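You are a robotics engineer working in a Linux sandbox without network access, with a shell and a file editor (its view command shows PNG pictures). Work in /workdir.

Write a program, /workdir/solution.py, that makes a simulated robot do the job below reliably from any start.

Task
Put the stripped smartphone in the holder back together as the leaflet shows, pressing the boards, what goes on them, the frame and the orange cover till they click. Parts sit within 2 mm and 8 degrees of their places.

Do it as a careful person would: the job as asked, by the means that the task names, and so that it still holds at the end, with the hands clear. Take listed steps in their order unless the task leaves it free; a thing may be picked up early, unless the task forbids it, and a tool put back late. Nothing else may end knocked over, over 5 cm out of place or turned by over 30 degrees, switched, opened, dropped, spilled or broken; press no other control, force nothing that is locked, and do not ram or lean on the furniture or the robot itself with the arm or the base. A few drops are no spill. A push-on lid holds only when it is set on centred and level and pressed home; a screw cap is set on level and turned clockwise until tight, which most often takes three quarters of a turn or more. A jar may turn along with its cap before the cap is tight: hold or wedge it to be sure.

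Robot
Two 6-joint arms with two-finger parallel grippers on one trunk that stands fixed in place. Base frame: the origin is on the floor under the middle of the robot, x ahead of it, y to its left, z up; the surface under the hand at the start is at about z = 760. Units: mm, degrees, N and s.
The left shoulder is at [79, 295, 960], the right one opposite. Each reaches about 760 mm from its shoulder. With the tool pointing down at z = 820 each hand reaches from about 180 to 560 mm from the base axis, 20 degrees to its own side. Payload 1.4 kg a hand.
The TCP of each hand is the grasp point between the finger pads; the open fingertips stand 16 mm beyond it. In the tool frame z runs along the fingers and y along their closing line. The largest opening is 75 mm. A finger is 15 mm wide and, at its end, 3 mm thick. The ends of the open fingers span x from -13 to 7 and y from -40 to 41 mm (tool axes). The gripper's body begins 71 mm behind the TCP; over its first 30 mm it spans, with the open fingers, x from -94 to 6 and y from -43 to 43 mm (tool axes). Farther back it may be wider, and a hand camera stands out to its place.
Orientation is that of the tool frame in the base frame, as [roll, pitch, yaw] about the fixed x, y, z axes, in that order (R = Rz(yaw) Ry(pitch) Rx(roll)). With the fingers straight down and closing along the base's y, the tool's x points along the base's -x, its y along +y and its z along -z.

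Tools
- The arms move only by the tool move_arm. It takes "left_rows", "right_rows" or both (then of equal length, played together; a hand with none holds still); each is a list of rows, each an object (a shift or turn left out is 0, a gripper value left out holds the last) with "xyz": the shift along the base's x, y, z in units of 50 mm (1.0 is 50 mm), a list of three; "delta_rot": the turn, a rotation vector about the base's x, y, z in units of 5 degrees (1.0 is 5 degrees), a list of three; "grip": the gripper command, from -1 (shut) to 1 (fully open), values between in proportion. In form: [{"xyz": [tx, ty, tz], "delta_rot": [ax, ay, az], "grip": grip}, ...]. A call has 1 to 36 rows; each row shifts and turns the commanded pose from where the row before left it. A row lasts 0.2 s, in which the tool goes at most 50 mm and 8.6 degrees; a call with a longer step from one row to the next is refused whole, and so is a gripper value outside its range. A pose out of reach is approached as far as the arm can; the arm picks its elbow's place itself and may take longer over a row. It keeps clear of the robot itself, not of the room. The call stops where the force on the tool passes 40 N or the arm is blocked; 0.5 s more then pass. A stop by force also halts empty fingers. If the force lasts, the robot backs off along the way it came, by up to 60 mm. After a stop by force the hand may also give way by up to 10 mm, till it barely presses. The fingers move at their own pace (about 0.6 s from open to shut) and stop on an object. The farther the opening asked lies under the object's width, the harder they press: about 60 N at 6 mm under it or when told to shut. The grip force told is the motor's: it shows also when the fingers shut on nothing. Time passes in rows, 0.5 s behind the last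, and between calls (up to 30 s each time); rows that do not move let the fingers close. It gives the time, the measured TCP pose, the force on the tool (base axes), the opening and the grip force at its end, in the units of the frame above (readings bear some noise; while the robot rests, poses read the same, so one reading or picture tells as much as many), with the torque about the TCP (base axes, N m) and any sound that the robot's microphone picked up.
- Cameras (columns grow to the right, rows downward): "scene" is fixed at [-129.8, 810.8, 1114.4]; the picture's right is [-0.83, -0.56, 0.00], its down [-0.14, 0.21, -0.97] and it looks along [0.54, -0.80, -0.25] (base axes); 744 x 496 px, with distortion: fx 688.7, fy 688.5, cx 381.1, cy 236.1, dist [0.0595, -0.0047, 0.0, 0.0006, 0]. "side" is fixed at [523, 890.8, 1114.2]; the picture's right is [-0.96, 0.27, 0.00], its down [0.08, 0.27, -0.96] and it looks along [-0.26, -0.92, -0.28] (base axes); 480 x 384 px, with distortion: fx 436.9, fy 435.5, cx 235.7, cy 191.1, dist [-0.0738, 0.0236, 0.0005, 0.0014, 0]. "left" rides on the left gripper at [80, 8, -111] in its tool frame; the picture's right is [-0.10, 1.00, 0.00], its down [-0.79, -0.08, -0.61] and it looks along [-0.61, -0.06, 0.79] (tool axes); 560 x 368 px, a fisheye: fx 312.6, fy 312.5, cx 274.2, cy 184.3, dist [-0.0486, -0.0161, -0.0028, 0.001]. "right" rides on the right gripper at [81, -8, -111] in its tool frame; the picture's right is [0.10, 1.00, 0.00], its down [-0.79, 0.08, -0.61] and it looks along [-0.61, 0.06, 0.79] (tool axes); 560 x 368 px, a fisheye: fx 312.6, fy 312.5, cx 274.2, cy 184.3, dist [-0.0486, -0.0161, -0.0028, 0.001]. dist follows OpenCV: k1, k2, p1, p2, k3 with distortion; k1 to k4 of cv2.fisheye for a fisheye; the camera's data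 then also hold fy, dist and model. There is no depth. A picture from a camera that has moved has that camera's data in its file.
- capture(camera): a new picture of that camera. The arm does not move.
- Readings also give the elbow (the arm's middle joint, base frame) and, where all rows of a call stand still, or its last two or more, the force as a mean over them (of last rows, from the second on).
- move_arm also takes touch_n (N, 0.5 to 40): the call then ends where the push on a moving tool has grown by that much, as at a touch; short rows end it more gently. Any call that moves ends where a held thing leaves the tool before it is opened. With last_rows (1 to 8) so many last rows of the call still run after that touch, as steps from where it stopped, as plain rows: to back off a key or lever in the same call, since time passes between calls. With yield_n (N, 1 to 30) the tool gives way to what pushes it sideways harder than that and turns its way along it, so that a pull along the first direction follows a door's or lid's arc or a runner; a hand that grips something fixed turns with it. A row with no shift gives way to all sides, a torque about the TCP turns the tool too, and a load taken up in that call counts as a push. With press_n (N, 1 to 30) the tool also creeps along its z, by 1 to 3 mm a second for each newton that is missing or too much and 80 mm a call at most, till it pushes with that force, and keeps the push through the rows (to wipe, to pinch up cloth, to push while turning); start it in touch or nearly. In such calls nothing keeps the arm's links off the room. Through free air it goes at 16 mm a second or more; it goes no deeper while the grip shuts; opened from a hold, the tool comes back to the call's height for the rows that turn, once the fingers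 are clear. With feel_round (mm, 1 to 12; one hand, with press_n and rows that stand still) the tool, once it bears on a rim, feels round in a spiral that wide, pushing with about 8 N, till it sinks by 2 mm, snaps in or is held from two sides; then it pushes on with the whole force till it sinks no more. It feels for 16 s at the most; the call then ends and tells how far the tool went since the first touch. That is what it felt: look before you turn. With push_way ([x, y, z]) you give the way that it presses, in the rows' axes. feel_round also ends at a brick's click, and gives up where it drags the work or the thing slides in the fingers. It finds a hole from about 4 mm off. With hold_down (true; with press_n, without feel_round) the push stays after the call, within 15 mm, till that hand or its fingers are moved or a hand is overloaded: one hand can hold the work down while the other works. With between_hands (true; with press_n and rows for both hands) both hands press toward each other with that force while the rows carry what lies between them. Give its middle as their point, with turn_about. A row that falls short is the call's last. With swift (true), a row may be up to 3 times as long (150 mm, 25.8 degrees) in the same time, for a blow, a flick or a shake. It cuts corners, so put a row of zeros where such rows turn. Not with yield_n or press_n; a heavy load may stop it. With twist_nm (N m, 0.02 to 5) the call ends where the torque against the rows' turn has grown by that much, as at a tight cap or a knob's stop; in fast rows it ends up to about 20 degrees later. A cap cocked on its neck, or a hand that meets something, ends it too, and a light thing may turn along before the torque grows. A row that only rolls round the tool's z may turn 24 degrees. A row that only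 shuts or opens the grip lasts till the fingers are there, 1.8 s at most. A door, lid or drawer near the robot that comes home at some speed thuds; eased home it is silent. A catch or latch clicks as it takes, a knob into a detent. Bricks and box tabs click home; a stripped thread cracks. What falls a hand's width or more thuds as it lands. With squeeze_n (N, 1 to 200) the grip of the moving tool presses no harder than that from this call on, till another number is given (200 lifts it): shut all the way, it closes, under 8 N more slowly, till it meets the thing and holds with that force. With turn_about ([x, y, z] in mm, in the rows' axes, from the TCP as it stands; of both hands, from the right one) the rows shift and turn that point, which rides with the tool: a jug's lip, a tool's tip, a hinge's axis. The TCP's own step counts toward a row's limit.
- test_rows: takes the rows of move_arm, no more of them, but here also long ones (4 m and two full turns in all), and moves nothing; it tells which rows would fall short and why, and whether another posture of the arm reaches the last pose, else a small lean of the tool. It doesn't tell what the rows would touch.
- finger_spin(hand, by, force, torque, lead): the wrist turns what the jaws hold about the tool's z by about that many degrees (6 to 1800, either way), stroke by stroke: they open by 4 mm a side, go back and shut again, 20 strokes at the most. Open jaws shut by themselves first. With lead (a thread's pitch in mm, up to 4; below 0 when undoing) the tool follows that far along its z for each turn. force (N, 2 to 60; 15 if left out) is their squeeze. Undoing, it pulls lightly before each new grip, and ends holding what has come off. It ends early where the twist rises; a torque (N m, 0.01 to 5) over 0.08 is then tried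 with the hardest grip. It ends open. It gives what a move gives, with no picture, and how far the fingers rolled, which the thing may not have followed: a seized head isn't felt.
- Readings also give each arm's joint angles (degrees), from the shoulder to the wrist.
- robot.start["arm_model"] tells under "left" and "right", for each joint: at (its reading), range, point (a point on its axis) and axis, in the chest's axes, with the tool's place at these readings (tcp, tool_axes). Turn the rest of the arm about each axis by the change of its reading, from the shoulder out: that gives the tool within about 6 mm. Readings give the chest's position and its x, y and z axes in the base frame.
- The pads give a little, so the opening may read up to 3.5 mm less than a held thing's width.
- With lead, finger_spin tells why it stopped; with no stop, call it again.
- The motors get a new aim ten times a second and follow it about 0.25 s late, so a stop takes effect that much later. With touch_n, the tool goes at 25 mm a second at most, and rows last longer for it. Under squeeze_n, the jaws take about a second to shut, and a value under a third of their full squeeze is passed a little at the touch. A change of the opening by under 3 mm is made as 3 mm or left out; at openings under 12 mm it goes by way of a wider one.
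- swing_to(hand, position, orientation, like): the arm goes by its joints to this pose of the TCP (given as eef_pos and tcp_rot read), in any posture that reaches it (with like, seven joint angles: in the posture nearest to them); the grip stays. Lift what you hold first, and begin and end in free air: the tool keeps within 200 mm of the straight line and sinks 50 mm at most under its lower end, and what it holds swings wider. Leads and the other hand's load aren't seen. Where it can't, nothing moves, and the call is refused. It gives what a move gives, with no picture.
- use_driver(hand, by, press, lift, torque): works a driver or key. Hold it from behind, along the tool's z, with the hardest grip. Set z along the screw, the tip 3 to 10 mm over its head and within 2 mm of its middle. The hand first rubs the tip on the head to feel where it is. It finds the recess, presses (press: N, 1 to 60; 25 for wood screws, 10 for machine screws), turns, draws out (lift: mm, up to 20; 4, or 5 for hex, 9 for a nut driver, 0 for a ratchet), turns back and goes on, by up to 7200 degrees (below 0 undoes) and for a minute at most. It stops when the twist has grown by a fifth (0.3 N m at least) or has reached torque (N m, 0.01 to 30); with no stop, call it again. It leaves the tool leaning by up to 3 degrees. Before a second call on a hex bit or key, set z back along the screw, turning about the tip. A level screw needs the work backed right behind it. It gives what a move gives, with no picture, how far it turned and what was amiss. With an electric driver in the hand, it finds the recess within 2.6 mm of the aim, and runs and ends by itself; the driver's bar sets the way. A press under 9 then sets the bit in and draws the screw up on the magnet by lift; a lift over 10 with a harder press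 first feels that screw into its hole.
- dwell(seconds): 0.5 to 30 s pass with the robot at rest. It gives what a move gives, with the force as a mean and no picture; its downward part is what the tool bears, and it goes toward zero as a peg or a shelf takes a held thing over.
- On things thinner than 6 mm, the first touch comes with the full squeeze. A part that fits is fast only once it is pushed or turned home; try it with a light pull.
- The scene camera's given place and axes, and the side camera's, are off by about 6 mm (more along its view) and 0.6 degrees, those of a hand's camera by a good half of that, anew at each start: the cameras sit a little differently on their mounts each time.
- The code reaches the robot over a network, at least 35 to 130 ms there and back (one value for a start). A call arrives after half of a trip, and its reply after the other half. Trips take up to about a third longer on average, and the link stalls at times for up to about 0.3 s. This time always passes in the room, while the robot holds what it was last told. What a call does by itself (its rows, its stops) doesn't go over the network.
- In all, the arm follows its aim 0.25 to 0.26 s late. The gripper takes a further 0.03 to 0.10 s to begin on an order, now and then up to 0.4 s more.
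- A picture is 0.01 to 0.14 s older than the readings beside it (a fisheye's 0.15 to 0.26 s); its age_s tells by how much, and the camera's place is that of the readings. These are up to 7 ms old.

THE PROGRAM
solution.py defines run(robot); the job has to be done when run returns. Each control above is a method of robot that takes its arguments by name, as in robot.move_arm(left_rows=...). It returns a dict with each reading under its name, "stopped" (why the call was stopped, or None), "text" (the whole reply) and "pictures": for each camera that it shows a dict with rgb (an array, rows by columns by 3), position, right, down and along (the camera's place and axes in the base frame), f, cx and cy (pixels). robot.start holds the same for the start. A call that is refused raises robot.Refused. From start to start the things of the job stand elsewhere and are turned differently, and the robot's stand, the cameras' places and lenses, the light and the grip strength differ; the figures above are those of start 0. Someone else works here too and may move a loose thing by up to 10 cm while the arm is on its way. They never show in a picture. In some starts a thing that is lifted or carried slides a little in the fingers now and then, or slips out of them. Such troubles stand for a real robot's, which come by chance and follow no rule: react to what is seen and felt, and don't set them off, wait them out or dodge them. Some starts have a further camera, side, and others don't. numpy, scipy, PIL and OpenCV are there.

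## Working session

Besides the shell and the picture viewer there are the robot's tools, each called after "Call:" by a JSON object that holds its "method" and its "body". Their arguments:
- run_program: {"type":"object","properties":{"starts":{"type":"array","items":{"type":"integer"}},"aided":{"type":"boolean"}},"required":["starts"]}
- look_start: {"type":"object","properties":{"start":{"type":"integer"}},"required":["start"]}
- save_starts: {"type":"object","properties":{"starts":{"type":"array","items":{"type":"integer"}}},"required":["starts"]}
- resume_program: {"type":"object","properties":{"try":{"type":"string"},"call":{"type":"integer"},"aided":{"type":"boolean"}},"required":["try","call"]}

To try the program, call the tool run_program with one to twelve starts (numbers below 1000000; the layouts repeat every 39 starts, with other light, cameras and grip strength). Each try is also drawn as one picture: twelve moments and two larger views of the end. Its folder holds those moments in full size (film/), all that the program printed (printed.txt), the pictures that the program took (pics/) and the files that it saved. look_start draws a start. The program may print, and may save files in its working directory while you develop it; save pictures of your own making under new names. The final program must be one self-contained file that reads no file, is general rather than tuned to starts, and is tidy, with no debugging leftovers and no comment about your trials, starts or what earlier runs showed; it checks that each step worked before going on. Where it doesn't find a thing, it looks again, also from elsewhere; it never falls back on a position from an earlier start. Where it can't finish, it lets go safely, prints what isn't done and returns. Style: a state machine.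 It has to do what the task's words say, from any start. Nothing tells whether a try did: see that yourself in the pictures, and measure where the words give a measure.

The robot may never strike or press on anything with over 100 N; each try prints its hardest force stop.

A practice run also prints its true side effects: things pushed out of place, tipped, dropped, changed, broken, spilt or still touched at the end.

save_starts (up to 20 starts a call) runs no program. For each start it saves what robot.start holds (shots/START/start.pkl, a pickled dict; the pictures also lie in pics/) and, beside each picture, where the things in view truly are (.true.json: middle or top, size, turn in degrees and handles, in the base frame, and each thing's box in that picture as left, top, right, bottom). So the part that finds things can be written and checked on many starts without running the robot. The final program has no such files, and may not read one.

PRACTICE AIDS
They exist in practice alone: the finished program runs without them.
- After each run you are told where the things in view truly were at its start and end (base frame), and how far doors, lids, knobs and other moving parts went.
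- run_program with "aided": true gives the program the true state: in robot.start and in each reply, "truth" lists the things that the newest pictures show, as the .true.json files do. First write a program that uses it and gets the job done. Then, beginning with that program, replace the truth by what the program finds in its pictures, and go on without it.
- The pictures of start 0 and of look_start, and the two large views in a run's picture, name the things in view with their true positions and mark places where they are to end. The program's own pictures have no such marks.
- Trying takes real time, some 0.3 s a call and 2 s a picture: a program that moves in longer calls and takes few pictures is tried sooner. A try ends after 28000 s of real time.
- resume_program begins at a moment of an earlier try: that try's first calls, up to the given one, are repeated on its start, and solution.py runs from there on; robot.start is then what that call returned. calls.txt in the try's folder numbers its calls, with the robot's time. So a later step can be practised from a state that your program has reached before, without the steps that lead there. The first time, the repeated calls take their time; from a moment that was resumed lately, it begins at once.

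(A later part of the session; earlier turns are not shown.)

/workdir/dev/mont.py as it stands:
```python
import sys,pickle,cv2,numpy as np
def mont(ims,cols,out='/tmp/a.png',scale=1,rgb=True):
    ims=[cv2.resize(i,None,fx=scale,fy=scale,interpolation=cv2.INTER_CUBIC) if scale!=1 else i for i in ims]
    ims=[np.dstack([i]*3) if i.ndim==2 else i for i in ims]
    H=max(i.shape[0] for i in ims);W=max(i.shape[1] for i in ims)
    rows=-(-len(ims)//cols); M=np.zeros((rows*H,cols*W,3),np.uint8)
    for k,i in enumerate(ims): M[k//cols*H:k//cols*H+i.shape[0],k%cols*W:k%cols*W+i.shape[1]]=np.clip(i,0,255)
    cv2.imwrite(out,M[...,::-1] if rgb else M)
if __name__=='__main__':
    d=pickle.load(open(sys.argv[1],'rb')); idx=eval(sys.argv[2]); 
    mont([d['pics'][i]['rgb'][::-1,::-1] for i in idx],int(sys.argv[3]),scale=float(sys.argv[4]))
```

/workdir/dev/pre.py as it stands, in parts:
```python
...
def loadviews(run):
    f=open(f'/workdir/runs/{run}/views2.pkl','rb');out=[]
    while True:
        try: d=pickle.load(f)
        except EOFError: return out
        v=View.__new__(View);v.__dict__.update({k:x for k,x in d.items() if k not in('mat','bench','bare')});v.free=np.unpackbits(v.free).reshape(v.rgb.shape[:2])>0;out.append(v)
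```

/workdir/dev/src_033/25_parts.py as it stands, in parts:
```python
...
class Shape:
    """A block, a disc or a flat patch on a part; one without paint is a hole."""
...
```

View /tmp/b.png

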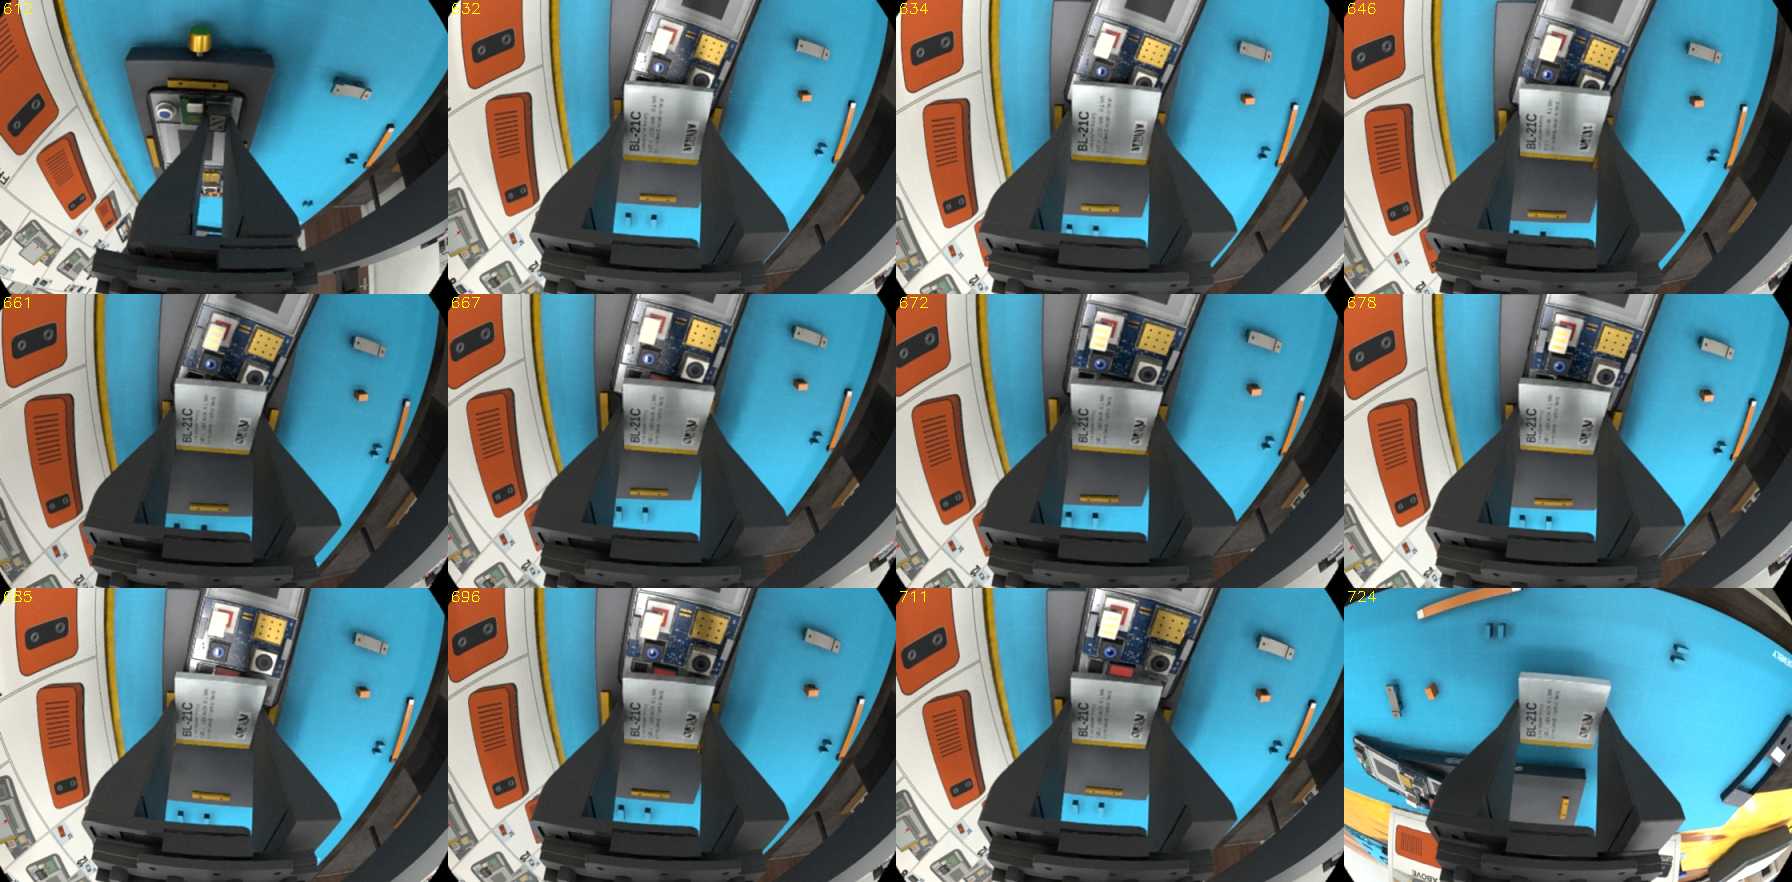

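View /tmp/a.png

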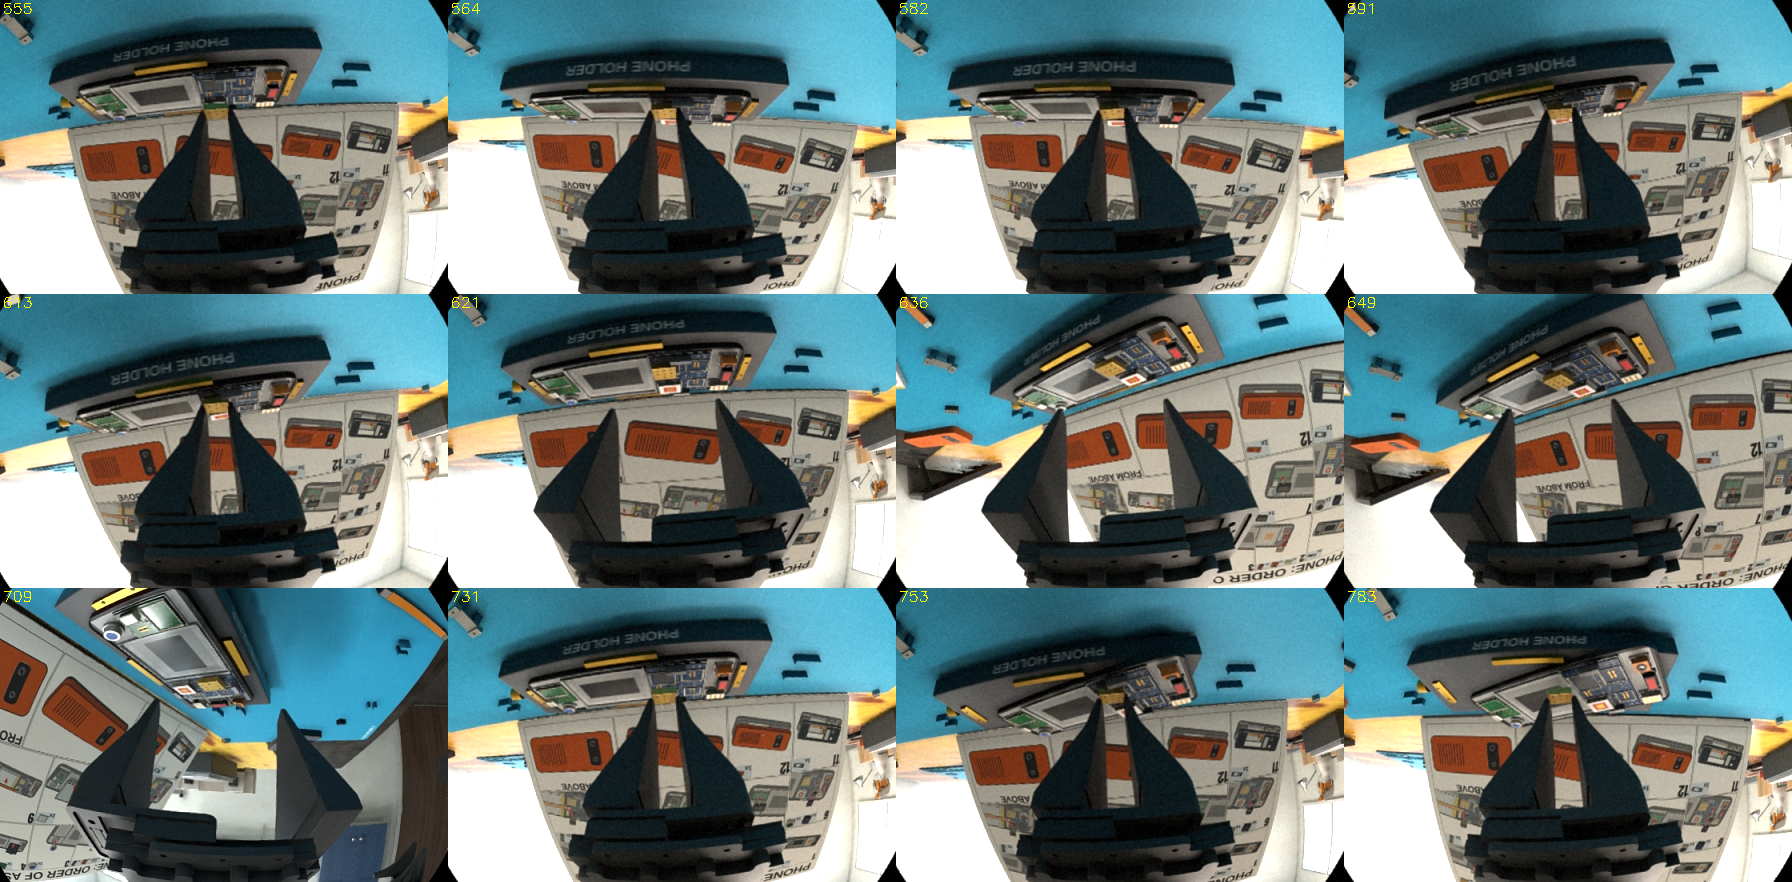

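```bash
cd /workdir/dev; ./lg 033_start209 "INSERT loud" 22 | cut -c1-200; python rn.py 033_start209 606 619 | cut -c1-190;  python rn.py 033_start231 735 754 | cut -c1-170; cat rn.py
```

```text
== INSERT loudspeaker t 820.7
 q [27.89 26.7 107.69 32.58 72.71 -60.22]
 held share 0.73 like 0.71 [-0.01 -0.01 -0.06 -0.47 -0.12 0.33]
 settled 0.14
 landed 1 [-0.02 -0.54 4.03] -> [-0.36 -0.22 -0.3 ] yaw -0.4
 dragged 0 [-1.05 0.04 1.5 2.07 2.06 2.61 2.93 3.23]
 dragged 1 [-1.1 -0.79 3.12]
 cornered [1. 1.] [-0.44 0.96 0.21] yaw -0.7
 level [-0.12 1.01 0.72 -0.34 0.22 -0.31]
 pressed [1.8 0.5 20.4] True [-3.93 -1.95 -5.65]
 opened 9.3 0.0 [-4.22 -0.68 -0.09] {'snap': 7, 'pop': 0}
== CHECK loudspeaker t 855.8
== PLAN battery t 855.8
 hold ('right', 0, 90, 0) -6.3 (0, 0) False
== PICK battery t 855.8
 spot 1.72 [1.13 -0.03 0. 0. 0. 2.02]
 near share 0.79 like 0.65 [0.05 -0.1 0. 0.02 0. 0.12]
 near share 0.80 like 0.59 [-0.34 0.24 -0.01 0. -0.01 -0.11]
 at grasp 2 [0.91 0.26 0.17 -0.15 0.34 -0.07] [17.05 17.03 133.95 26.66 90.33 -30.62]
 held share 0.77 like 0.27 [0.05 -0.02 0.08 0.29 -0.16 -0.09]
 shut -1.2 out 2.82 3.0
== INSERT battery t 873.7
606 841.3 r 2   d [1.1 4.4 0.4] [ 398.3 -108.3  809.4] [ 28.1  34.7  98.1  42.4  74.  -58.8] F [-0.6 -2.1  2.6] w 10.8 41.7  
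607 842.2 r 2   d [0.8 4.5 0.4] [ 398.3 -104.7  809.7] [ 28.2  34.7  98.   42.1  73.2 -58.8] F [-1.5 -3.   4.3] w 10.8 41.2  
608 843.2 r 2   d [-1.6 -8.3 -0.9] [ 398.6 -105.6  809.7] [ 28.1  34.7  98.   42.2  73.3 -58.8] F [-2.3 -1.   2.8] w 10.8 41.3  
609 cap | 610 844.7 r 4   d [-4.9 -2.5 -3.1] [ 397.2 -106.2  810.4] [ 28.2  29.1 107.5  31.4  73.4 -58.9] F [0.3 0.7 5.1] w 10.8 41.1  
611 845.9 r 3   d [-22.3 -16.4  -7.3] [ 396.3 -108.   810. ] [ 28.1  29.  107.7  31.6  73.5 -58.9] F [1.5 1.6 4.5] w 10.8 41.2  
612 cap | 613 847.8 r 6   d [-33.3 -23.  -35.6] [ 392.9 -110.6  804.4] [ 28.1  29.2 108.8  30.8  73.6 -59.2] F [ 1.8  0.5 20.4] w 10.8 41.1  snap
614 849.0 r 1 g0.0 2 d [0. 0. 0.] [ 393.3 -109.7  804.7] [ 28.1  29.3 108.7  30.7  73.6 -59.2] F [ 0.8  1.4 19.9] w 11.4 5.8  
615 852.0 r 12   d [42.7 32.2 42.6] [ 396.2 -107.3  809.1] [ 28.1  28.8 108.3  30.8  73.4 -59.1] F [-2.3 -1.1  1.8] w 11.4 5.8  
616 853.6 r 5 g20.9 10 d [0. 0. 0.] [ 392.  -108.   808.8] [ 28.1  28.8 108.2  31.7  72.9 -59. ] F [-1.7 -0.9  4.3] w 21.2 0.0  
617 855.8 r 8   d [-0.1  1.6 24.7] [ 392.  -107.2  827.3] [ 28.2  26.6 106.9  35.   72.8 -58.8] F [ 1.1  0.7 -1.3] w 21.4 0.1  
618 861.1 r 12 g58.0  d [ -93.9 -143.   -19.1] [ 298.2 -250.2  809.2] [ 16.9  12.9 132.   32.2  90.1 -29. ] F [ 1.4  0.  -0.9] w 58.4 0.0  
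619 cap | 
735 957.5 l 3   d [-2.4  0.8 -3.2] [595.8  10.6 816.4] [ 30.5  57.1  65.2  17.  105.1  29.5] F [-2.8  1.5  0.2] w 12.8 41.0  
736 958.7 l 3   d [-1.4 -0.3 -1.6] [593.6   9.9 813.7] [ 30.6  57.1  65.7  16.7 105.1  29.5] F [ 0.6  0.3 -0.7] w 12.8 41.4  
737 960.2 l 5   d [ 0.1 -0.1 -6.2] [593.8  10.5 810.5] [ 30.6  57.4  65.9  16.3 105.3  29.5] F [-1.3  1.5  1.9] w 12.8 41.8  
738 cap | 739 961.2 l 2   d [-17.8   9.5 -25.4] [593.3  11.5 809.1] [ 30.6  57.5  66.   16.3 105.3  29.4] F [-0.6 -0.3  3.2] w 12.8 41.3  
740 962.2 l 2   d [-11.1  -1.3  -5.6] [591.8  10.4 808.6] [ 30.7  57.2  66.5  15.9 105.   29.4] F [-2.8  2.1  3.9] w 12.8 41.3  
741 963.1 l 2   d [-4.1 -1.   1. ] [590.7   9.5 809. ] [ 30.8  57.2  66.4  16.3 105.   29.5] F [1.4 0.2 3. ] w 12.8 41.7  
742 964.1 l 2   d [-4.  -1.1  1.2] [590.2   9.4 809.1] [ 30.8  57.1  66.4  16.4 104.9  29.5] F [ 2.8 -0.1  1.5] w 12.8 41.6  
743 965.0 l 2   d [-4.6 -0.7 -0.7] [589.9   9.2 809. ] [ 30.8  57.1  66.4  16.5 104.8  29.5] F [ 5.  -0.4  1.3] w 12.8 41.7  
744 966.0 l 2   d [-5.3 -0.2 -3. ] [589.1   9.4 808.7] [ 30.8  57.1  66.4  16.7 104.8  29.5] F [4.9 0.7 0.8] w 12.8 41.1  
745 967.0 l 2   d [-5.3 -0.2 -2.9] [588.9   9.4 808.8] [ 30.8  57.   66.7  16.4 104.8  29.5] F [ 9.8 -2.5  1.5] w 12.8 41.0  
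746 967.9 l 2   d [-5.4 -0.1 -2.9] [588.3   9.5 808.3] [ 30.8  57.   66.7  16.6 104.8  29.5] F [ 8.4 -1.2  0.9] w 12.8 41.6  
747 968.9 l 2   d [-5.4 -0.1 -2.8] [588.    9.3 808.3] [ 30.9  57.   66.8  16.6 104.8  29.5] F [ 9.  -0.6  1.2] w 12.8 41.5  
748 970.0 l 3   d [34.4 15.9 13. ] [592.1  13.3 809.3] [ 30.5  57.   66.9  15.9 105.3  29.5] F [ 6.3 -3.9  1.9] w 12.8 41.4  
749 970.9 l 2   d [0.1 1.6 0.2] [592.6  14.  809.4] [ 30.4  57.   66.9  15.9 105.3  29.5] F [ 3.2 -1.2  1.2] w 12.8 41.3  
750 cap | 751 972.5 l 4   d [-17.8   4.7 -13.3] [585.6  22.7 809.2] [ 30.8  62.3  52.9  33.2 107.8  28.7] F [3.3 0.  4. ] w 12.8 41.3  
752 973.7 l 3   d [ 22.8 -16.6   4.7] [588.1  20.9 809. ] [ 30.8  62.7  52.4  32.8 107.8  28.7] F [-5.7  3.   8.3] w 12.8 41.2  
753 cap | 754 975.9 l 6   d [18.1  0.8 44.8] [587.9  23.2 815.7] [ 30.7  62.2  51.6  34.2 108.1  28.7] F [0.2 0.7 0.3] w 12.8 41.2  
"""rn.py RUN n0 n1: calls by number, with the aim's summed shift"""
import sys,numpy as np,devrun
np.set_printoptions(precision=1,suppress=True,linewidth=200)
run,n0,n1=sys.argv[1],int(sys.argv[2]),int(sys.argv[3])
for n,(name,kw,r) in enumerate(devrun.records(run)):
    if n<n0: continue
    if n>n1: break
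    if name!='move_arm': print(n,name[:3],end=' | ');continue
    a='left' if 'left_rows' in kw else 'right';rows=kw[a+'_rows']
    if 'refused' in r: print(n,r);continue
    print(n,r['t'],a[0],len(rows),'' if 'grip' not in rows[0] else f"g{(rows[0]['grip']+1)*37.5:.1f}",kw.get('squeeze_n',''),'d',50*np.sum([x['xyz'] for x in rows],0),np.array(r[a+'_eef_pos']),np.array(r[a+'_joint angles'])[[0,1,3,4,5,6]],'F',np.array(r[a+'_force']),'w',r[a+'_width'],r[a+'_grasp_force'],(r['stopped'] or '')[:70],r.get('heard') or '')
```

```bash
cd /workdir/dev; cat src/50_grasp.py src/60_plan.py
```

```text
# ---------------------------------------------------------------- grasps

def finger_points(opening):
    """Points over the lower ends of both fingers."""
    zs, backs, thicks = np.array(FINGER_SECTIONS)[::-1].T
    rows = []
    for z in TIP_Z - np.array([0, 1.5, 3, 5, 7.5, 10, 14, 18, 23, 29, 36]):
        back, thick = np.interp(z, zs, backs), np.interp(z, zs, thicks)
        rows += itertools.product(np.linspace(back, TIP_HALF, 7), opening / 2 + np.linspace(0, thick, 3), [z])
    return np.vstack([rows, np.array(rows) * [1, -1, 1]])


def tip_corners(opening):
    return np.array(list(itertools.product((-TIP_HALF, TIP_HALF), np.outer((-1, 1), opening / 2 + np.array([0, TIP_THICK])).flat,
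                                           [TIP_Z])))


def gap_to(points, obstacles):
    """The least distance of points from blocks, given as (pose, [low corners, high corners]) pairs."""
    gap = math.inf
    for placed, blocks in obstacles:
        local = apply(inverse(placed), points)[:, None]
        beyond = np.maximum(blocks[:, 0] - local, local - blocks[:, 1])
        gap = min(gap, (np.linalg.norm(np.maximum(beyond, 0), axis=2) + np.minimum(beyond.max(2), 0)).min())
    return gap


@dataclass
class Grasp:
    grip: Grip
    hand: np.ndarray        # in the part's frame
    cost: float
    bearing: float
    lean: float
    laying: tuple = None    # the hand's leans as it lets go of the part, and once the part has settled


def make_grasps(part, grip, bearing, lean, floors):
    """Ways to lay the pads on a grip's faces: the fullest one, and some to either side of it.

    The floors are pairs of an upward direction in the part's frame and the height over the part's
    lowest point that the fingertips have to keep in it.
    """
    attitude, along = hand_pose((0, 0, 0), bearing, lean), np.eye(3)[1 - grip.axis]
    half = np.array([grip.length / 2, np.ptp(grip.z) / 2])
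    middle = np.array([*grip.middle, np.mean(grip.z)])
    basis = np.array([along, UP])
    slides = np.unique(np.round(np.r_[np.arange(-9, 9.1, 1.0), np.linspace(-0.7, 0.7, 5) * half[0]]))
    places = np.array(list(itertools.product(slides, np.arange(-7.5, 7.6, 0.25))))
    origins = middle + places @ basis - TIP_Z * attitude[:3, 2]
    corners = apply(attitude, tip_corners(grip.width))
    kept = np.all([origins @ up + (corners @ up).min() >= (part.corners @ up).min() + height for up, height in floors], 0)
    origins = origins[kept]
    counts = np.array([math.ceil(2 * half[0]), 7])
    face = (np.indices(counts).reshape(2, -1).T + 0.5) / counts * 2 * half - half
    x, _, z = np.moveaxis((middle + face @ basis - origins[:, None]) @ attitude[:3, :3], 2, 0)
    inside = np.clip(np.minimum.reduce([TIP_Z - z, TIP_HALF - x, 0.75 * (x + TIP_HALF) + 0.66 * (TIP_Z - z)]) / 0.8 + 0.5, 0, 1)
    areas = inside.mean(1) * 4 * half.prod()
    off = np.abs(inside @ face[:, 0]) / (inside.sum(1) + 1e-6)
    merits = np.sqrt(np.minimum(areas, 45)) - 3 * off / max(half[0], 6) + 0.02 * origins[:, 2]
    merits[areas < 2.3] = -math.inf
    grasps, sideways = [], origins @ unit(np.cross(floors[0][0], np.eye(3)[grip.axis]))
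    while len(grasps) < 5 + 2 * (len(floors) > 1) and np.isfinite(merits).any():
        best = merits.argmax()
        grasps.append(Grasp(grip, shift(*origins[best]) @ attitude, grip.cost - merits[best], bearing, lean))
        merits[np.abs(sideways - sideways[best]) < max(1.9, 0.3 * half[0])] = -math.inf
    return [grasp for grasp in grasps if grasp.cost < grasps[0].cost + 2.5]


BEARINGS = ((90, -90), (0, 180))      # of a hand that closes along a part's x, or along its y
LEAN_LIMITS = (-33, 40)


@functools.cache
def upright_grasps(part):
    """The grasps with which a part can be set on its seat."""
    return [grasp for grip in part.grips if grip.seats for bearing in BEARINGS[grip.axis]
            for lean in (-30, -15, 0, 10, 20, 30, 38) for grasp in make_grasps(part, grip, bearing, lean, [(UP, grip.floor)])]


def quarter_turns(placed):
    """How many quarter turns a part is from upright."""
    return round(math.acos(np.clip(placed[2, 2], -1, 1)) / (90 * DEG))


@functools.cache
def moving_grasps(part, up, on_phone):
    """Grasps for laying a part down elsewhere, on the same face or a quarter turn nearer to upright."""
    grasps = []
    for grip in part.grips:
        floor = 1.0 if part.small and not on_phone else grip.floor
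        for bearing in BEARINGS[grip.axis] if abs(up[grip.axis]) < 0.5 else ():
            x, _, z = apply(turn("z", -bearing), up)
            lies = math.atan2(-x, z) / DEG
            face = 90 * round(lies / 90)
            ends = {face, 0} if abs(face) < 180 else {face, face - 90, face + 90}
            for end, lean in itertools.product(ends, (LEAN_LIMITS[0], -15, 0, 15, 30, LEAN_LIMITS[1])):
                settled = lies + lean - end
                laid = float(np.clip(settled, *LEAN_LIMITS))
                if abs(settled - laid) < 22:
                    later_up = (turn("z", bearing) @ turn("y", laid - lies - lean))[:3, 2]
                    found = make_grasps(part, grip, bearing, lies + lean, [(np.array(up), floor), (later_up, floor)])
                    extra = abs(settled - laid) / 8 + (abs(lean) + abs(laid)) / 50
                    grasps += [replace(g, cost=g.cost + extra, laying=(laid, settled)) for g in found]
    return sorted(grasps, key=lambda grasp: grasp.cost)


# ---------------------------------------------------------------- what lies where

def block(x0, x1, y0, y1, z0, z1):
    return np.array([[x0, y0, z0], [x1, y1, z1]], float)


GROUND = np.array([block(*MAT, -20, 0), block(TABLE_EDGE, 600, -900, 900, -40, TABLE_Z)])
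HOLDER_BLOCKS = np.array([block(-HOLDER[0], HOLDER[0], -HOLDER[1], HOLDER[1], 0, HOLDER[2]), KNOB_CORNERS[[0, -1]],
                          block(-29.5, 29.5, -70, 70, 0, FLOOR_Z), *[block(*jaw, 0, JAW_Z) for jaw in JAWS]])


class Bench:
    """What is known of the parts' places."""

    def __init__(self):
        self.parts = make_parts()
        self.poses = {}
        self.stands = {}        # where parts were found on their stands
        self.headings = Counter()
        self.seated = []
        self.holder = np.eye(4)

    def seat(self, part):
        return (self.seat(part.on) if part.on else self.holder) @ part.seat

    def note(self, part, placed):
        if part.on_stand:       # it is laid out the way round in which it goes in, which may not show
            last = self.headings[part]
            placed = min((placed @ symmetry for symmetry in part.turns()), key=lambda p: abs(heading(turn("z", -last) @ p)))
            self.headings[part] = heading(placed)
        if on_stand(part, placed):
            self.stands[part] = placed
        self.poses[part] = placed

    def obstacles(self, without, near):
        """The things about a place that the fingers may meet."""
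        things = [(np.eye(4), GROUND), (self.holder, HOLDER_BLOCKS)]
        things += [(placed, part.stand[None]) for part, placed in self.stands.items()]
        things += [(placed, part.blocks + np.array([[-2], [2]]) * (part.tumbles and on_stand(part, placed)))     # a touch would fell it
                   for part, placed in self.poses.items() if part is not without]
        reach = 75 + without.radius / 2
        return things[:2] + [(placed, blocks) for placed, blocks in things[2:]
                             if np.linalg.norm(placed[:2, 3] - near[:2]) < np.abs(blocks[..., :2]).max() + reach]


# ---------------------------------------------------------------- planning

CORNERS = np.array([(1, 1), (1, -1), (-1, 1), (-1, -1)], float)
HOVER = 22.0


def entry(part, way, raised=0):
    """A part's pose over its seat, tipped so that one corner dips in a little way off its own corner of the seat.

    Its far side may be raised by some degrees, which lets the hand lean out to a seat that is far off.
    """
    if part.guide is Guide.POCKET:
        tilt = np.clip(1.1 / (2 * part.half - part.shortfall), np.minimum(2.6 * DEG, 1.6 / part.half), 8 * DEG)
    else:
        tilt = np.array([4.0, 0.9]) * DEG * (part.guide is Guide.LID)
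    tilt[0] = raised * DEG or tilt[0]
    corner = way * part.half
    tipped = pose(from_vector(np.array([-way[1] * tilt[1], way[0] * tilt[0], 0])))
    return shift(*(corner - way * part.shortfall)) @ tipped @ shift(*-corner)


def sits_well(part, off):
    """Whether a part that is off its seat by this twist lies in its pocket."""
    limits = [1.3, 1.3, 0.9, *[min(7, 90 / part.radius) * DEG] * 2, (6 if part.symmetry <= 4 else 180) * DEG]
    return bool(np.all(np.abs(off) < limits))


def strain(q):
    """How badly a posture suits fine work."""
    if q is None or q[2] < 16 * DEG:
        return math.inf
    return (max(0, 60 - q[2] / DEG) / 16) ** 2 + (max(0, abs(q[4] / DEG - 90) - 60) / 8) ** 2


@dataclass
class Hold:
    """An arm's way to hold a part."""
    arm: Arm
    grasp: Grasp
    cost: float
    ways: list = None       # the corners by which it can then go into its seat, best first
    raised: float = 0.0     # the far side of the part as it goes in
    turned: np.ndarray = None       # the pose of the part as it is to be picked
    opening: float = 0.0
    laid: np.ndarray = None     # the part's pose where it is let go, if it is not to go to its seat
    settled: np.ndarray = None      # and after that

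    @property
    def kind(self):
        return self.arm.name, self.grasp.grip.axis, self.grasp.bearing, round(self.grasp.lean / 10)


class Planner:
    """Chooses how to get one part to its seat, if need be by way of other places on the mat."""

    def __init__(self, bench, arms, part):
        self.bench, self.arms, self.part = bench, arms, part
        self.failures = Counter()
        self.holds = self.seat_holds(0) or sorted(self.seat_holds(7) + self.seat_holds(10), key=lambda hold: hold.cost)

    def seat_holds(self, raised):
        """The holds with which the part can be put into its seat, best first."""
        part, goal, holds = self.part, self.bench.seat(self.part), []
        things = [] if part.long else self.bench.obstacles(part, goal[:3, 3])[2:]      # long ones lie over the rest
        loose = [(self.bench.seat(other), other.blocks) for other in self.bench.seated if other.small and not other.clicks]
        for grasp, arm in itertools.product(upright_grasps(part), self.arms):
            width = grasp.grip.width
            hand = goal @ (entry(part, CORNERS[-1], raised) if raised else np.eye(4)) @ grasp.hand
            q = arm.reach(hand, width + 4)
            if strain(q) == math.inf or arm.reach(shift(z=part.rim + 10) @ hand, width + 4, q) is None:
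                continue
            room = gap_to(apply(hand, finger_points(width + 3)), things)
            ways = []
            for way in CORNERS[2:] if raised else CORNERS:
                tipped = shift(z=0.8) @ goal @ entry(part, way, raised)
                cost = strain(arm.reach(shift(z=part.rim + 3) @ tipped @ grasp.hand, width, q))
                if cost < math.inf:
                    gap = min(gap_to(apply(tipped @ grasp.hand, finger_points(width)), things),
                              gap_to(apply(tipped, part.skirt), things) + 0.7)
                    fingers = apply(shift(z=-1.8) @ tipped @ grasp.hand, finger_points(width))      # it may ride up in them
                    cost += 2 * max(0, 1.5 - gap) + 2.5 * max(0, 2.5 - gap_to(fingers, loose)) * (not part.long)
                    ways.append((cost, len(ways), way))
            ways = sorted(ways)[:2] + [w for w in sorted(ways)[2:] if w[0] < min(ways)[0] + 2]
            if ways and room > -1:
                cost = grasp.cost + abs(grasp.lean) / 25 + strain(q) / 2 + np.mean([w[0] for w in ways[:2]])
                cost += 2 * max(0, 1 - room) + 2 * (len(ways) < 2) + raised / 3
                cost += 1.5 * max(0, 3 - gap_to(apply(hand, finger_points(width + 3)), loose)) * (not part.long)
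                slid = apply(hand, finger_points(width)) + np.outer((-1.8, 1.8), goal[:3, 1 - grasp.grip.axis])[:, None]
                cost += 6 * (gap_to(np.vstack(slid), things) < 0.3)     # a wedged finger would lift the phone
                holds.append(Hold(arm, grasp, cost, [w[2] for w in ways], raised))
        return sorted(holds, key=lambda hold: hold.cost)

    def widest(self, grasp):
        """How much wider than the part the fingers can open at its seat before they meet a neighbour."""
        hand, spares = self.bench.seat(self.part) @ grasp.hand, (9, 7, 5, 3.5, 2.5)
        things = [] if self.part.long else self.bench.obstacles(self.part, hand[:3, 3])[2:]
        gaps = [gap_to(apply(hand, finger_points(grasp.grip.width + spare)), things) for spare in spares]
        return next(spare for spare, gap in zip(spares, gaps) if gap > min(1.5, gaps[-1] - 0.1))

    def blame(self, hold):
        """Makes a hold that has failed, and those like it, dearer."""
        self.failures[hold.kind] += 1
        self.holds = sorted((replace(h, cost=h.cost + 1.5 * (h.kind == hold.kind)) for h in self.holds), key=lambda h: h.cost)

    def pick_cost(self, hold, placed, things=None):
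        """What it costs to take the part as it lies with a hold, and how wide to open for it."""
        hand, width = placed @ hold.grasp.hand, hold.grasp.grip.width
        q = hold.arm.reach(hand, width + 10)
        if strain(q) == math.inf or hold.arm.reach(shift(z=HOVER) @ hand, width + 10, q) is None:
            return math.inf, 0
        things, best = things or self.bench.obstacles(self.part, placed[:3, 3]), (math.inf, 0)
        gap_shut = gap_to(apply(hand, finger_points(width)), things)
        for spare in (10, 7, 4):
            opening = min(width + spare, FULL_OPENING)
            gap = min(gap_to(apply(hand, finger_points(opening)), things), gap_shut)
            cost = strain(q) + (10 - spare) / 4 + 1.5 * max(0, 1.4 - gap) + 8 * (gap < 0.2)
            best = min(best, (cost if gap > -0.5 else math.inf, opening))
            if gap >= min(1.4, gap_shut):
                break
        top = apply(placed, self.part.middle) + 2 * UP
        sight = top + np.outer(np.arange(4, 40, 4), unit(apply(hand, hold.arm.mount[:3, 3]) - top))
        hidden = self.part.small and best[0] < math.inf and gap_to(sight, things) < 1.5
        return best[0] + 3 * hidden, best[1]

    def picks(self, holds, placed, margin=0.0):
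        """Those of these sorted holds that take the part as it lies, best first, down to a margin behind the best."""
        things, picks, least = self.bench.obstacles(self.part, placed[:3, 3]), [], math.inf
        for hold in holds:
            if hold.cost > least + margin:
                break
            for symmetry in [np.eye(4)] if self.part.on_stand or hold.grasp.laying else self.part.turns():
                cost, opening = self.pick_cost(hold, placed @ symmetry, things)
                if cost < math.inf:
                    picks.append(replace(hold, cost=hold.cost + cost, turned=placed @ symmetry, opening=opening))
                    least = min(least, picks[-1].cost)
        return sorted(picks, key=lambda pick: pick.cost)

    def moves(self, placed):
        """Holds for laying the part down elsewhere, each with the quarter turns that it leaves to do."""
        moves, up = [], tuple(np.round(placed[2, :3], 2))
        for grasp, arm in itertools.product(moving_grasps(self.part, up, over_holder(placed[:3, 3])), self.arms):
            hold = Hold(arm, grasp, grasp.cost)
            left = quarter_turns(hand_pose((0, 0, 0), 0, grasp.laying[1]) @ inverse(grasp.hand))
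            moves.append((replace(hold, cost=hold.cost + 1.5 * self.failures[hold.kind]), left))
        return sorted(moves, key=lambda move: move[0].cost)

    def prospect(self, placed):
        """What it costs to go on from a pose."""
        turns = quarter_turns(placed)
        holds = [hold for hold, left in self.moves(placed) if left < turns] if turns else self.holds[:16]
        picks = self.picks(holds, placed)
        return 20 * turns + (picks[0].cost if picks else 16)

    def free_places(self):
        """Handy places on the mat with room for the part: for either arm, and for both."""
        part, places = self.part, []
        grid = np.array(list(itertools.product(range(-170, 60, 20), range(-300, 301, 20), [3])), float)
        room = np.array([min(over_mat(at) + 6, gap_to(at[None], self.bench.obstacles(part, at)[1:])) for at in grid])
        cramped = np.where(room < min(part.half) + 12, math.inf, np.maximum(0, part.radius + 22 - room) * (4 if part.small else 2))
        spans = [np.abs(np.linalg.norm((grid - arm.shoulder)[:, :2], axis=1) - 380) for arm in self.arms]
        for costs in (np.max(spans, axis=0), *spans):
            costs = costs + cramped + 0.1 * np.abs(grid[:, 1])
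            for _ in range(2):
                for place in places:
                    costs[np.linalg.norm(grid - place, axis=1) < 45] = math.inf
                if costs.min() < math.inf:
                    places.append(grid[costs.argmin()])
        return places

    def lay_down(self, picks):
        """The best of these holds and places for laying the part down, or None."""
        part, best, prospects = self.part, None, {}
        for index, place in enumerate(self.free_places()):
            things = self.bench.obstacles(part, place)
            for pick, bearing in itertools.product(picks, range(0, 360, 30)):
                laid, settled = (resting(part, hand_pose((0, 0, 0), bearing, lean) @ inverse(pick.grasp.hand), place, 0.0)
                                 for lean in pick.grasp.laying or [pick.grasp.lean] * 2)
                key = index, tuple(np.round(settled[:3, :3], 1).flat)
                if best and pick.cost + prospects.get(key, -8) > best.cost:
                    continue
                outline = apply(settled, part.skirt[::3])
                if over_mat(outline).min() < 2 or gap_to(outline, things[1:]) < 5:
                    continue
                cost, opening = self.pick_cost(pick, laid, things)
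                if cost < math.inf:
                    if key not in prospects:
                        prospects[key] = self.prospect(settled)
                    cost += pick.cost + prospects[key]
                    if not best or cost < best.cost:
                        best = replace(pick, cost=cost, laid=laid, settled=settled)
        return best

    def next_move(self, aside=False):
        """How to pick the part where it lies, and where to take it; None if there is no way."""
        placed = self.bench.poses[self.part]
        level = placed[2, 2] > math.cos((7 if self.part.small else 10) * DEG)
        direct = self.picks(self.holds, placed)[:1] if level and not aside else []
        if direct and direct[0].cost < self.holds[0].cost + 3.5:
            return direct[0]
        moves, picks = self.moves(placed), []
        for turns in range(3):
            found = self.picks([hold for hold, left in moves if left == turns], placed, 4)
            picks += list({pick.kind: pick for pick in found[::-1]}.values())[::-1][:6]
        staged = self.lay_down(picks)
        if direct and (not staged or direct[0].cost < staged.cost + 7):
            return direct[0]
        return staged

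    def press_pose(self, placed):
        """The arm, and the pose of its hand, for pressing the part with the fingertips."""
        part, options = self.part, []
        things = [] if part.shell else self.bench.obstacles(part, placed[:3, 3])[2:]
        top = max(s.z[1] for s in part.shapes if s.solid and s.covers(np.array([part.press_at + [0, part.press_opening / 2]]), 1)[0])
        for arm, bearing, lean in itertools.product(self.arms, (0, 180) if part.press_opening else range(0, 360, 30),
                                                    (-15, 0, 10, 20, 30, 38)):
            point = TIP + [np.sign(lean) * TIP_HALF, 0, 0]
            hand = placed @ hand_pose((*part.press_at, top), bearing, lean) @ shift(*-point)
            q = arm.reach(shift(z=8) @ hand, part.press_opening)
            if strain(q) < math.inf:
                gap = gap_to(apply(hand, finger_points(part.press_opening)), things)
                cost = strain(q) + abs(lean) / 25 + 2 * max(0, 1.5 - gap) + np.ptp(q - arm.q) / 4
                options.append((cost, len(options), arm, hand, point))
        if not options:
            raise Trouble("no hand reaches the part to press it")
        return min(options)[2:]


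def viewpoints(arms, point, height):
    """Postures from which a hand's camera sees a point well, each with its cost and the way to the camera."""
    found = []
    for arm, swing, lean in itertools.product(arms, (0, -35, 35, -70, 70, -100, 100), (-20, 0, 15, 30, 40)):
        out = point - arm.shoulder
        hand = hand_pose(point, math.atan2(out[1], out[0]) / DEG + swing, lean) @ shift(-10, 0, -48)
        hand = shift(z=max(0, height + 14 - apply(hand, tip_corners(FULL_OPENING))[:, 2].min())) @ hand
        q = arm.reach(hand)
        eye = apply(hand, arm.mount[:3, 3])
        if strain(q) < math.inf and arm.from_stand(np.linspace(point, eye, 12)) > 0:
            sight = unit(eye - point)
            over_edge = max(0, over_mat(point + sight) - over_mat(point)) * (over_mat(point) < 0)
            found.append((strain(q) / 8 + np.abs(q - arm.q).max() / 2 + 4 * max(0, 0.7 - sight[2]) + 7 * over_edge, arm, q, sight))
    return found
```

```bash
cd /workdir/dev; cat > zv.py <<'E'
"""zv.py RUN n..: holder region with the seated outline of the chassis drawn in"""
from pre import *
from mont import mont
ims=[]
for a in sys.argv[1:]:
    if 'start' in a: V={v.n:v for v in loadviews(a)};continue
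    v=V[int(a)];im=cv2.resize(np.clip(v.rgb*1.4,0,255).astype(np.uint8),None,fx=2.2,fy=2.2,interpolation=cv2.INTER_CUBIC)
    pts=np.vstack([Shape((59.5,140.5),(0,0),None,corner=9).rim(4)[0]]);pts=np.column_stack([pts,np.full(len(pts),21.6)])
    for P_,c in ((pts,(255,0,255)),(BENCH_EDGES[::3,:3],(0,255,0))):
        for x,y in v.project(P_)[0] if isinstance(v.project(P_),tuple) else v.project(P_): cv2.circle(im,(int(x*2.2+.6),int(y*2.2+.6)),1,c,-1)
    im=im[:480,:900];cv2.putText(im,a,(2,13),0,.5,(255,255,0),1);ims.append(im)
mont(ims,2)
E
python zv.py 033_start225 615 623 629 641 648 663; grep -h "opened" ../runs/03[23]*/log.txt | wc -l
for d in ../runs/03[23]*; do awk -v n=$(basename $d) '/^== /{st=$2;p=$3} /hold/{h=$0} /opened/&&st=="INSERT"{s=$0; gsub(/[][]/," ",s); split(s,w," "); if(w[4]^2+w[5]^2>4){sub(/\) .*/,")",h); print n,p,h,w[2],w[4],w[5],w[6]}}' $d/log.txt; done
```

```text
485
032_start196 selfie   hold ('left', 0, -90, 3) 8.6 -2.69 -0.49 0.37
032_start197 logic   hold ('left', 0, -90, 1) 9.5 -2.3 -0.31 0.37
032_start198 main   hold ('right', 1, 0, 3) 3.7 0.74 2.4 1.09
032_start199 selfie   hold ('left', 0, 90, 0) 8.8 -2.99 -0.1 0.05
032_start199 logic   hold ('left', 0, 90, 0) 9.7 2.19 -0.61 0.76
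032_start199 sim   hold ('left', 1, 0, 0) 8.7 -0.29 3.47 0.51
032_start199 mid   hold ('left', 0, -90, 0) 9.0 -2.59 0.2 0.52
032_start201 charging   hold ('right', 1, 0, 0) 9.4 -1.26 -2.19 0.56
032_start202 vibration   hold ('right', 0, -90, 0) 8.75 -2.57 -0.72 -1.85
032_start202 main   hold ('left', 0, 90, -2) 8.7 4.21 0.38 0.63
032_start202 mid   hold ('right', 0, -90, 0) 8.8 3.74 0.75 0.87
032_start203 rear   hold ('left', 0, -90, 3) 9.35 -3.18 1.35 -3.62
032_start204 headphone   hold ('left', 0, 90, 0) 8.9 2.11 -0.31 0.02
032_start205 logic   hold ('left', 0, -90, 1) 8.7 2.61 -0.97 0.04
032_start206 selfie   hold ('left', 0, 90, 0) 8.6 -2.3 0.01 0.2
032_start206 rear   hold ('left', 0, 90, 0) 8.75 -2.58 0.41 0.49
032_start207 shield   hold ('right', 1, 0, 3) 8.95 1.88 3.18 2.53
032_start207 main   hold ('left', 0, 90, -3) 8.9 3.61 0.27 0.59
033_start208 selfie   hold ('left', 0, 90, 0) 8.7 -3.3 -0.3 0.09
033_start208 mid   hold ('left', 0, 90, 0) 9.0 -2.71 -0.29 0.42
033_start209 charging   hold ('right', 1, 0, 0) 9.4 -1.11 -1.96 0.2
033_start209 loudspeaker   hold ('right', 0, 90, 2) 9.3 -4.22 -0.68 -0.09
033_start210 vibration   hold ('right', 0, 90, 0) 8.35 -1.72 -1.31 -1.89
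033_start210 loudspeaker   hold ('left', 1, 0, 0) 9.8 -1. 1.9 0.04
033_start215 rear   hold ('right', 0, 90, 3) 9.35 -3.16 -2.23 -4.77
033_start217 connector   hold ('left', 1, 0, 4) 8.5 -0.99 2.69 0.3
033_start221 mid   hold ('left', 0, 90, 0) 9.0 -2.41 0.19 0.61
033_start224 connector   hold ('left', 0, -90, 1) 9.1 -2.28 0.91 1.17
033_start226 link   hold ('left', 0, 90, -3) 9.2 2.58 -0.38 2.09
033_start228 logic   hold ('left', 1, 0, 3) 8.8 -2.7 0.29 -1.05
033_start228 battery   hold ('left', 1, 0, 4) 8.8 0.56 -3.8 1.39
033_start228 link   hold ('left', 0, -90, 4) 9.0 2.92 -0.22 1.12
033_start233 loudspeaker   hold ('right', 1, 0, 1) 9.4 -0.39 2.02 0.47
033_start233 mid   hold ('left', 0, -90, 3) 8.8 2.69 0.19 1.2Traceback (most recent call last):
  File "/workdir/dev/zv.py", line 10, in <module>
    for x,y in v.project(P_)[0] if isinstance(v.project(P_),tuple) else v.project(P_): cv2.circle(im,(int(x*2.2+.6),int(y*2.2+.6)),1,c,-1)
                                              ^^^^^^^^^
AttributeError: 'View' object has no attribute 'project'
```

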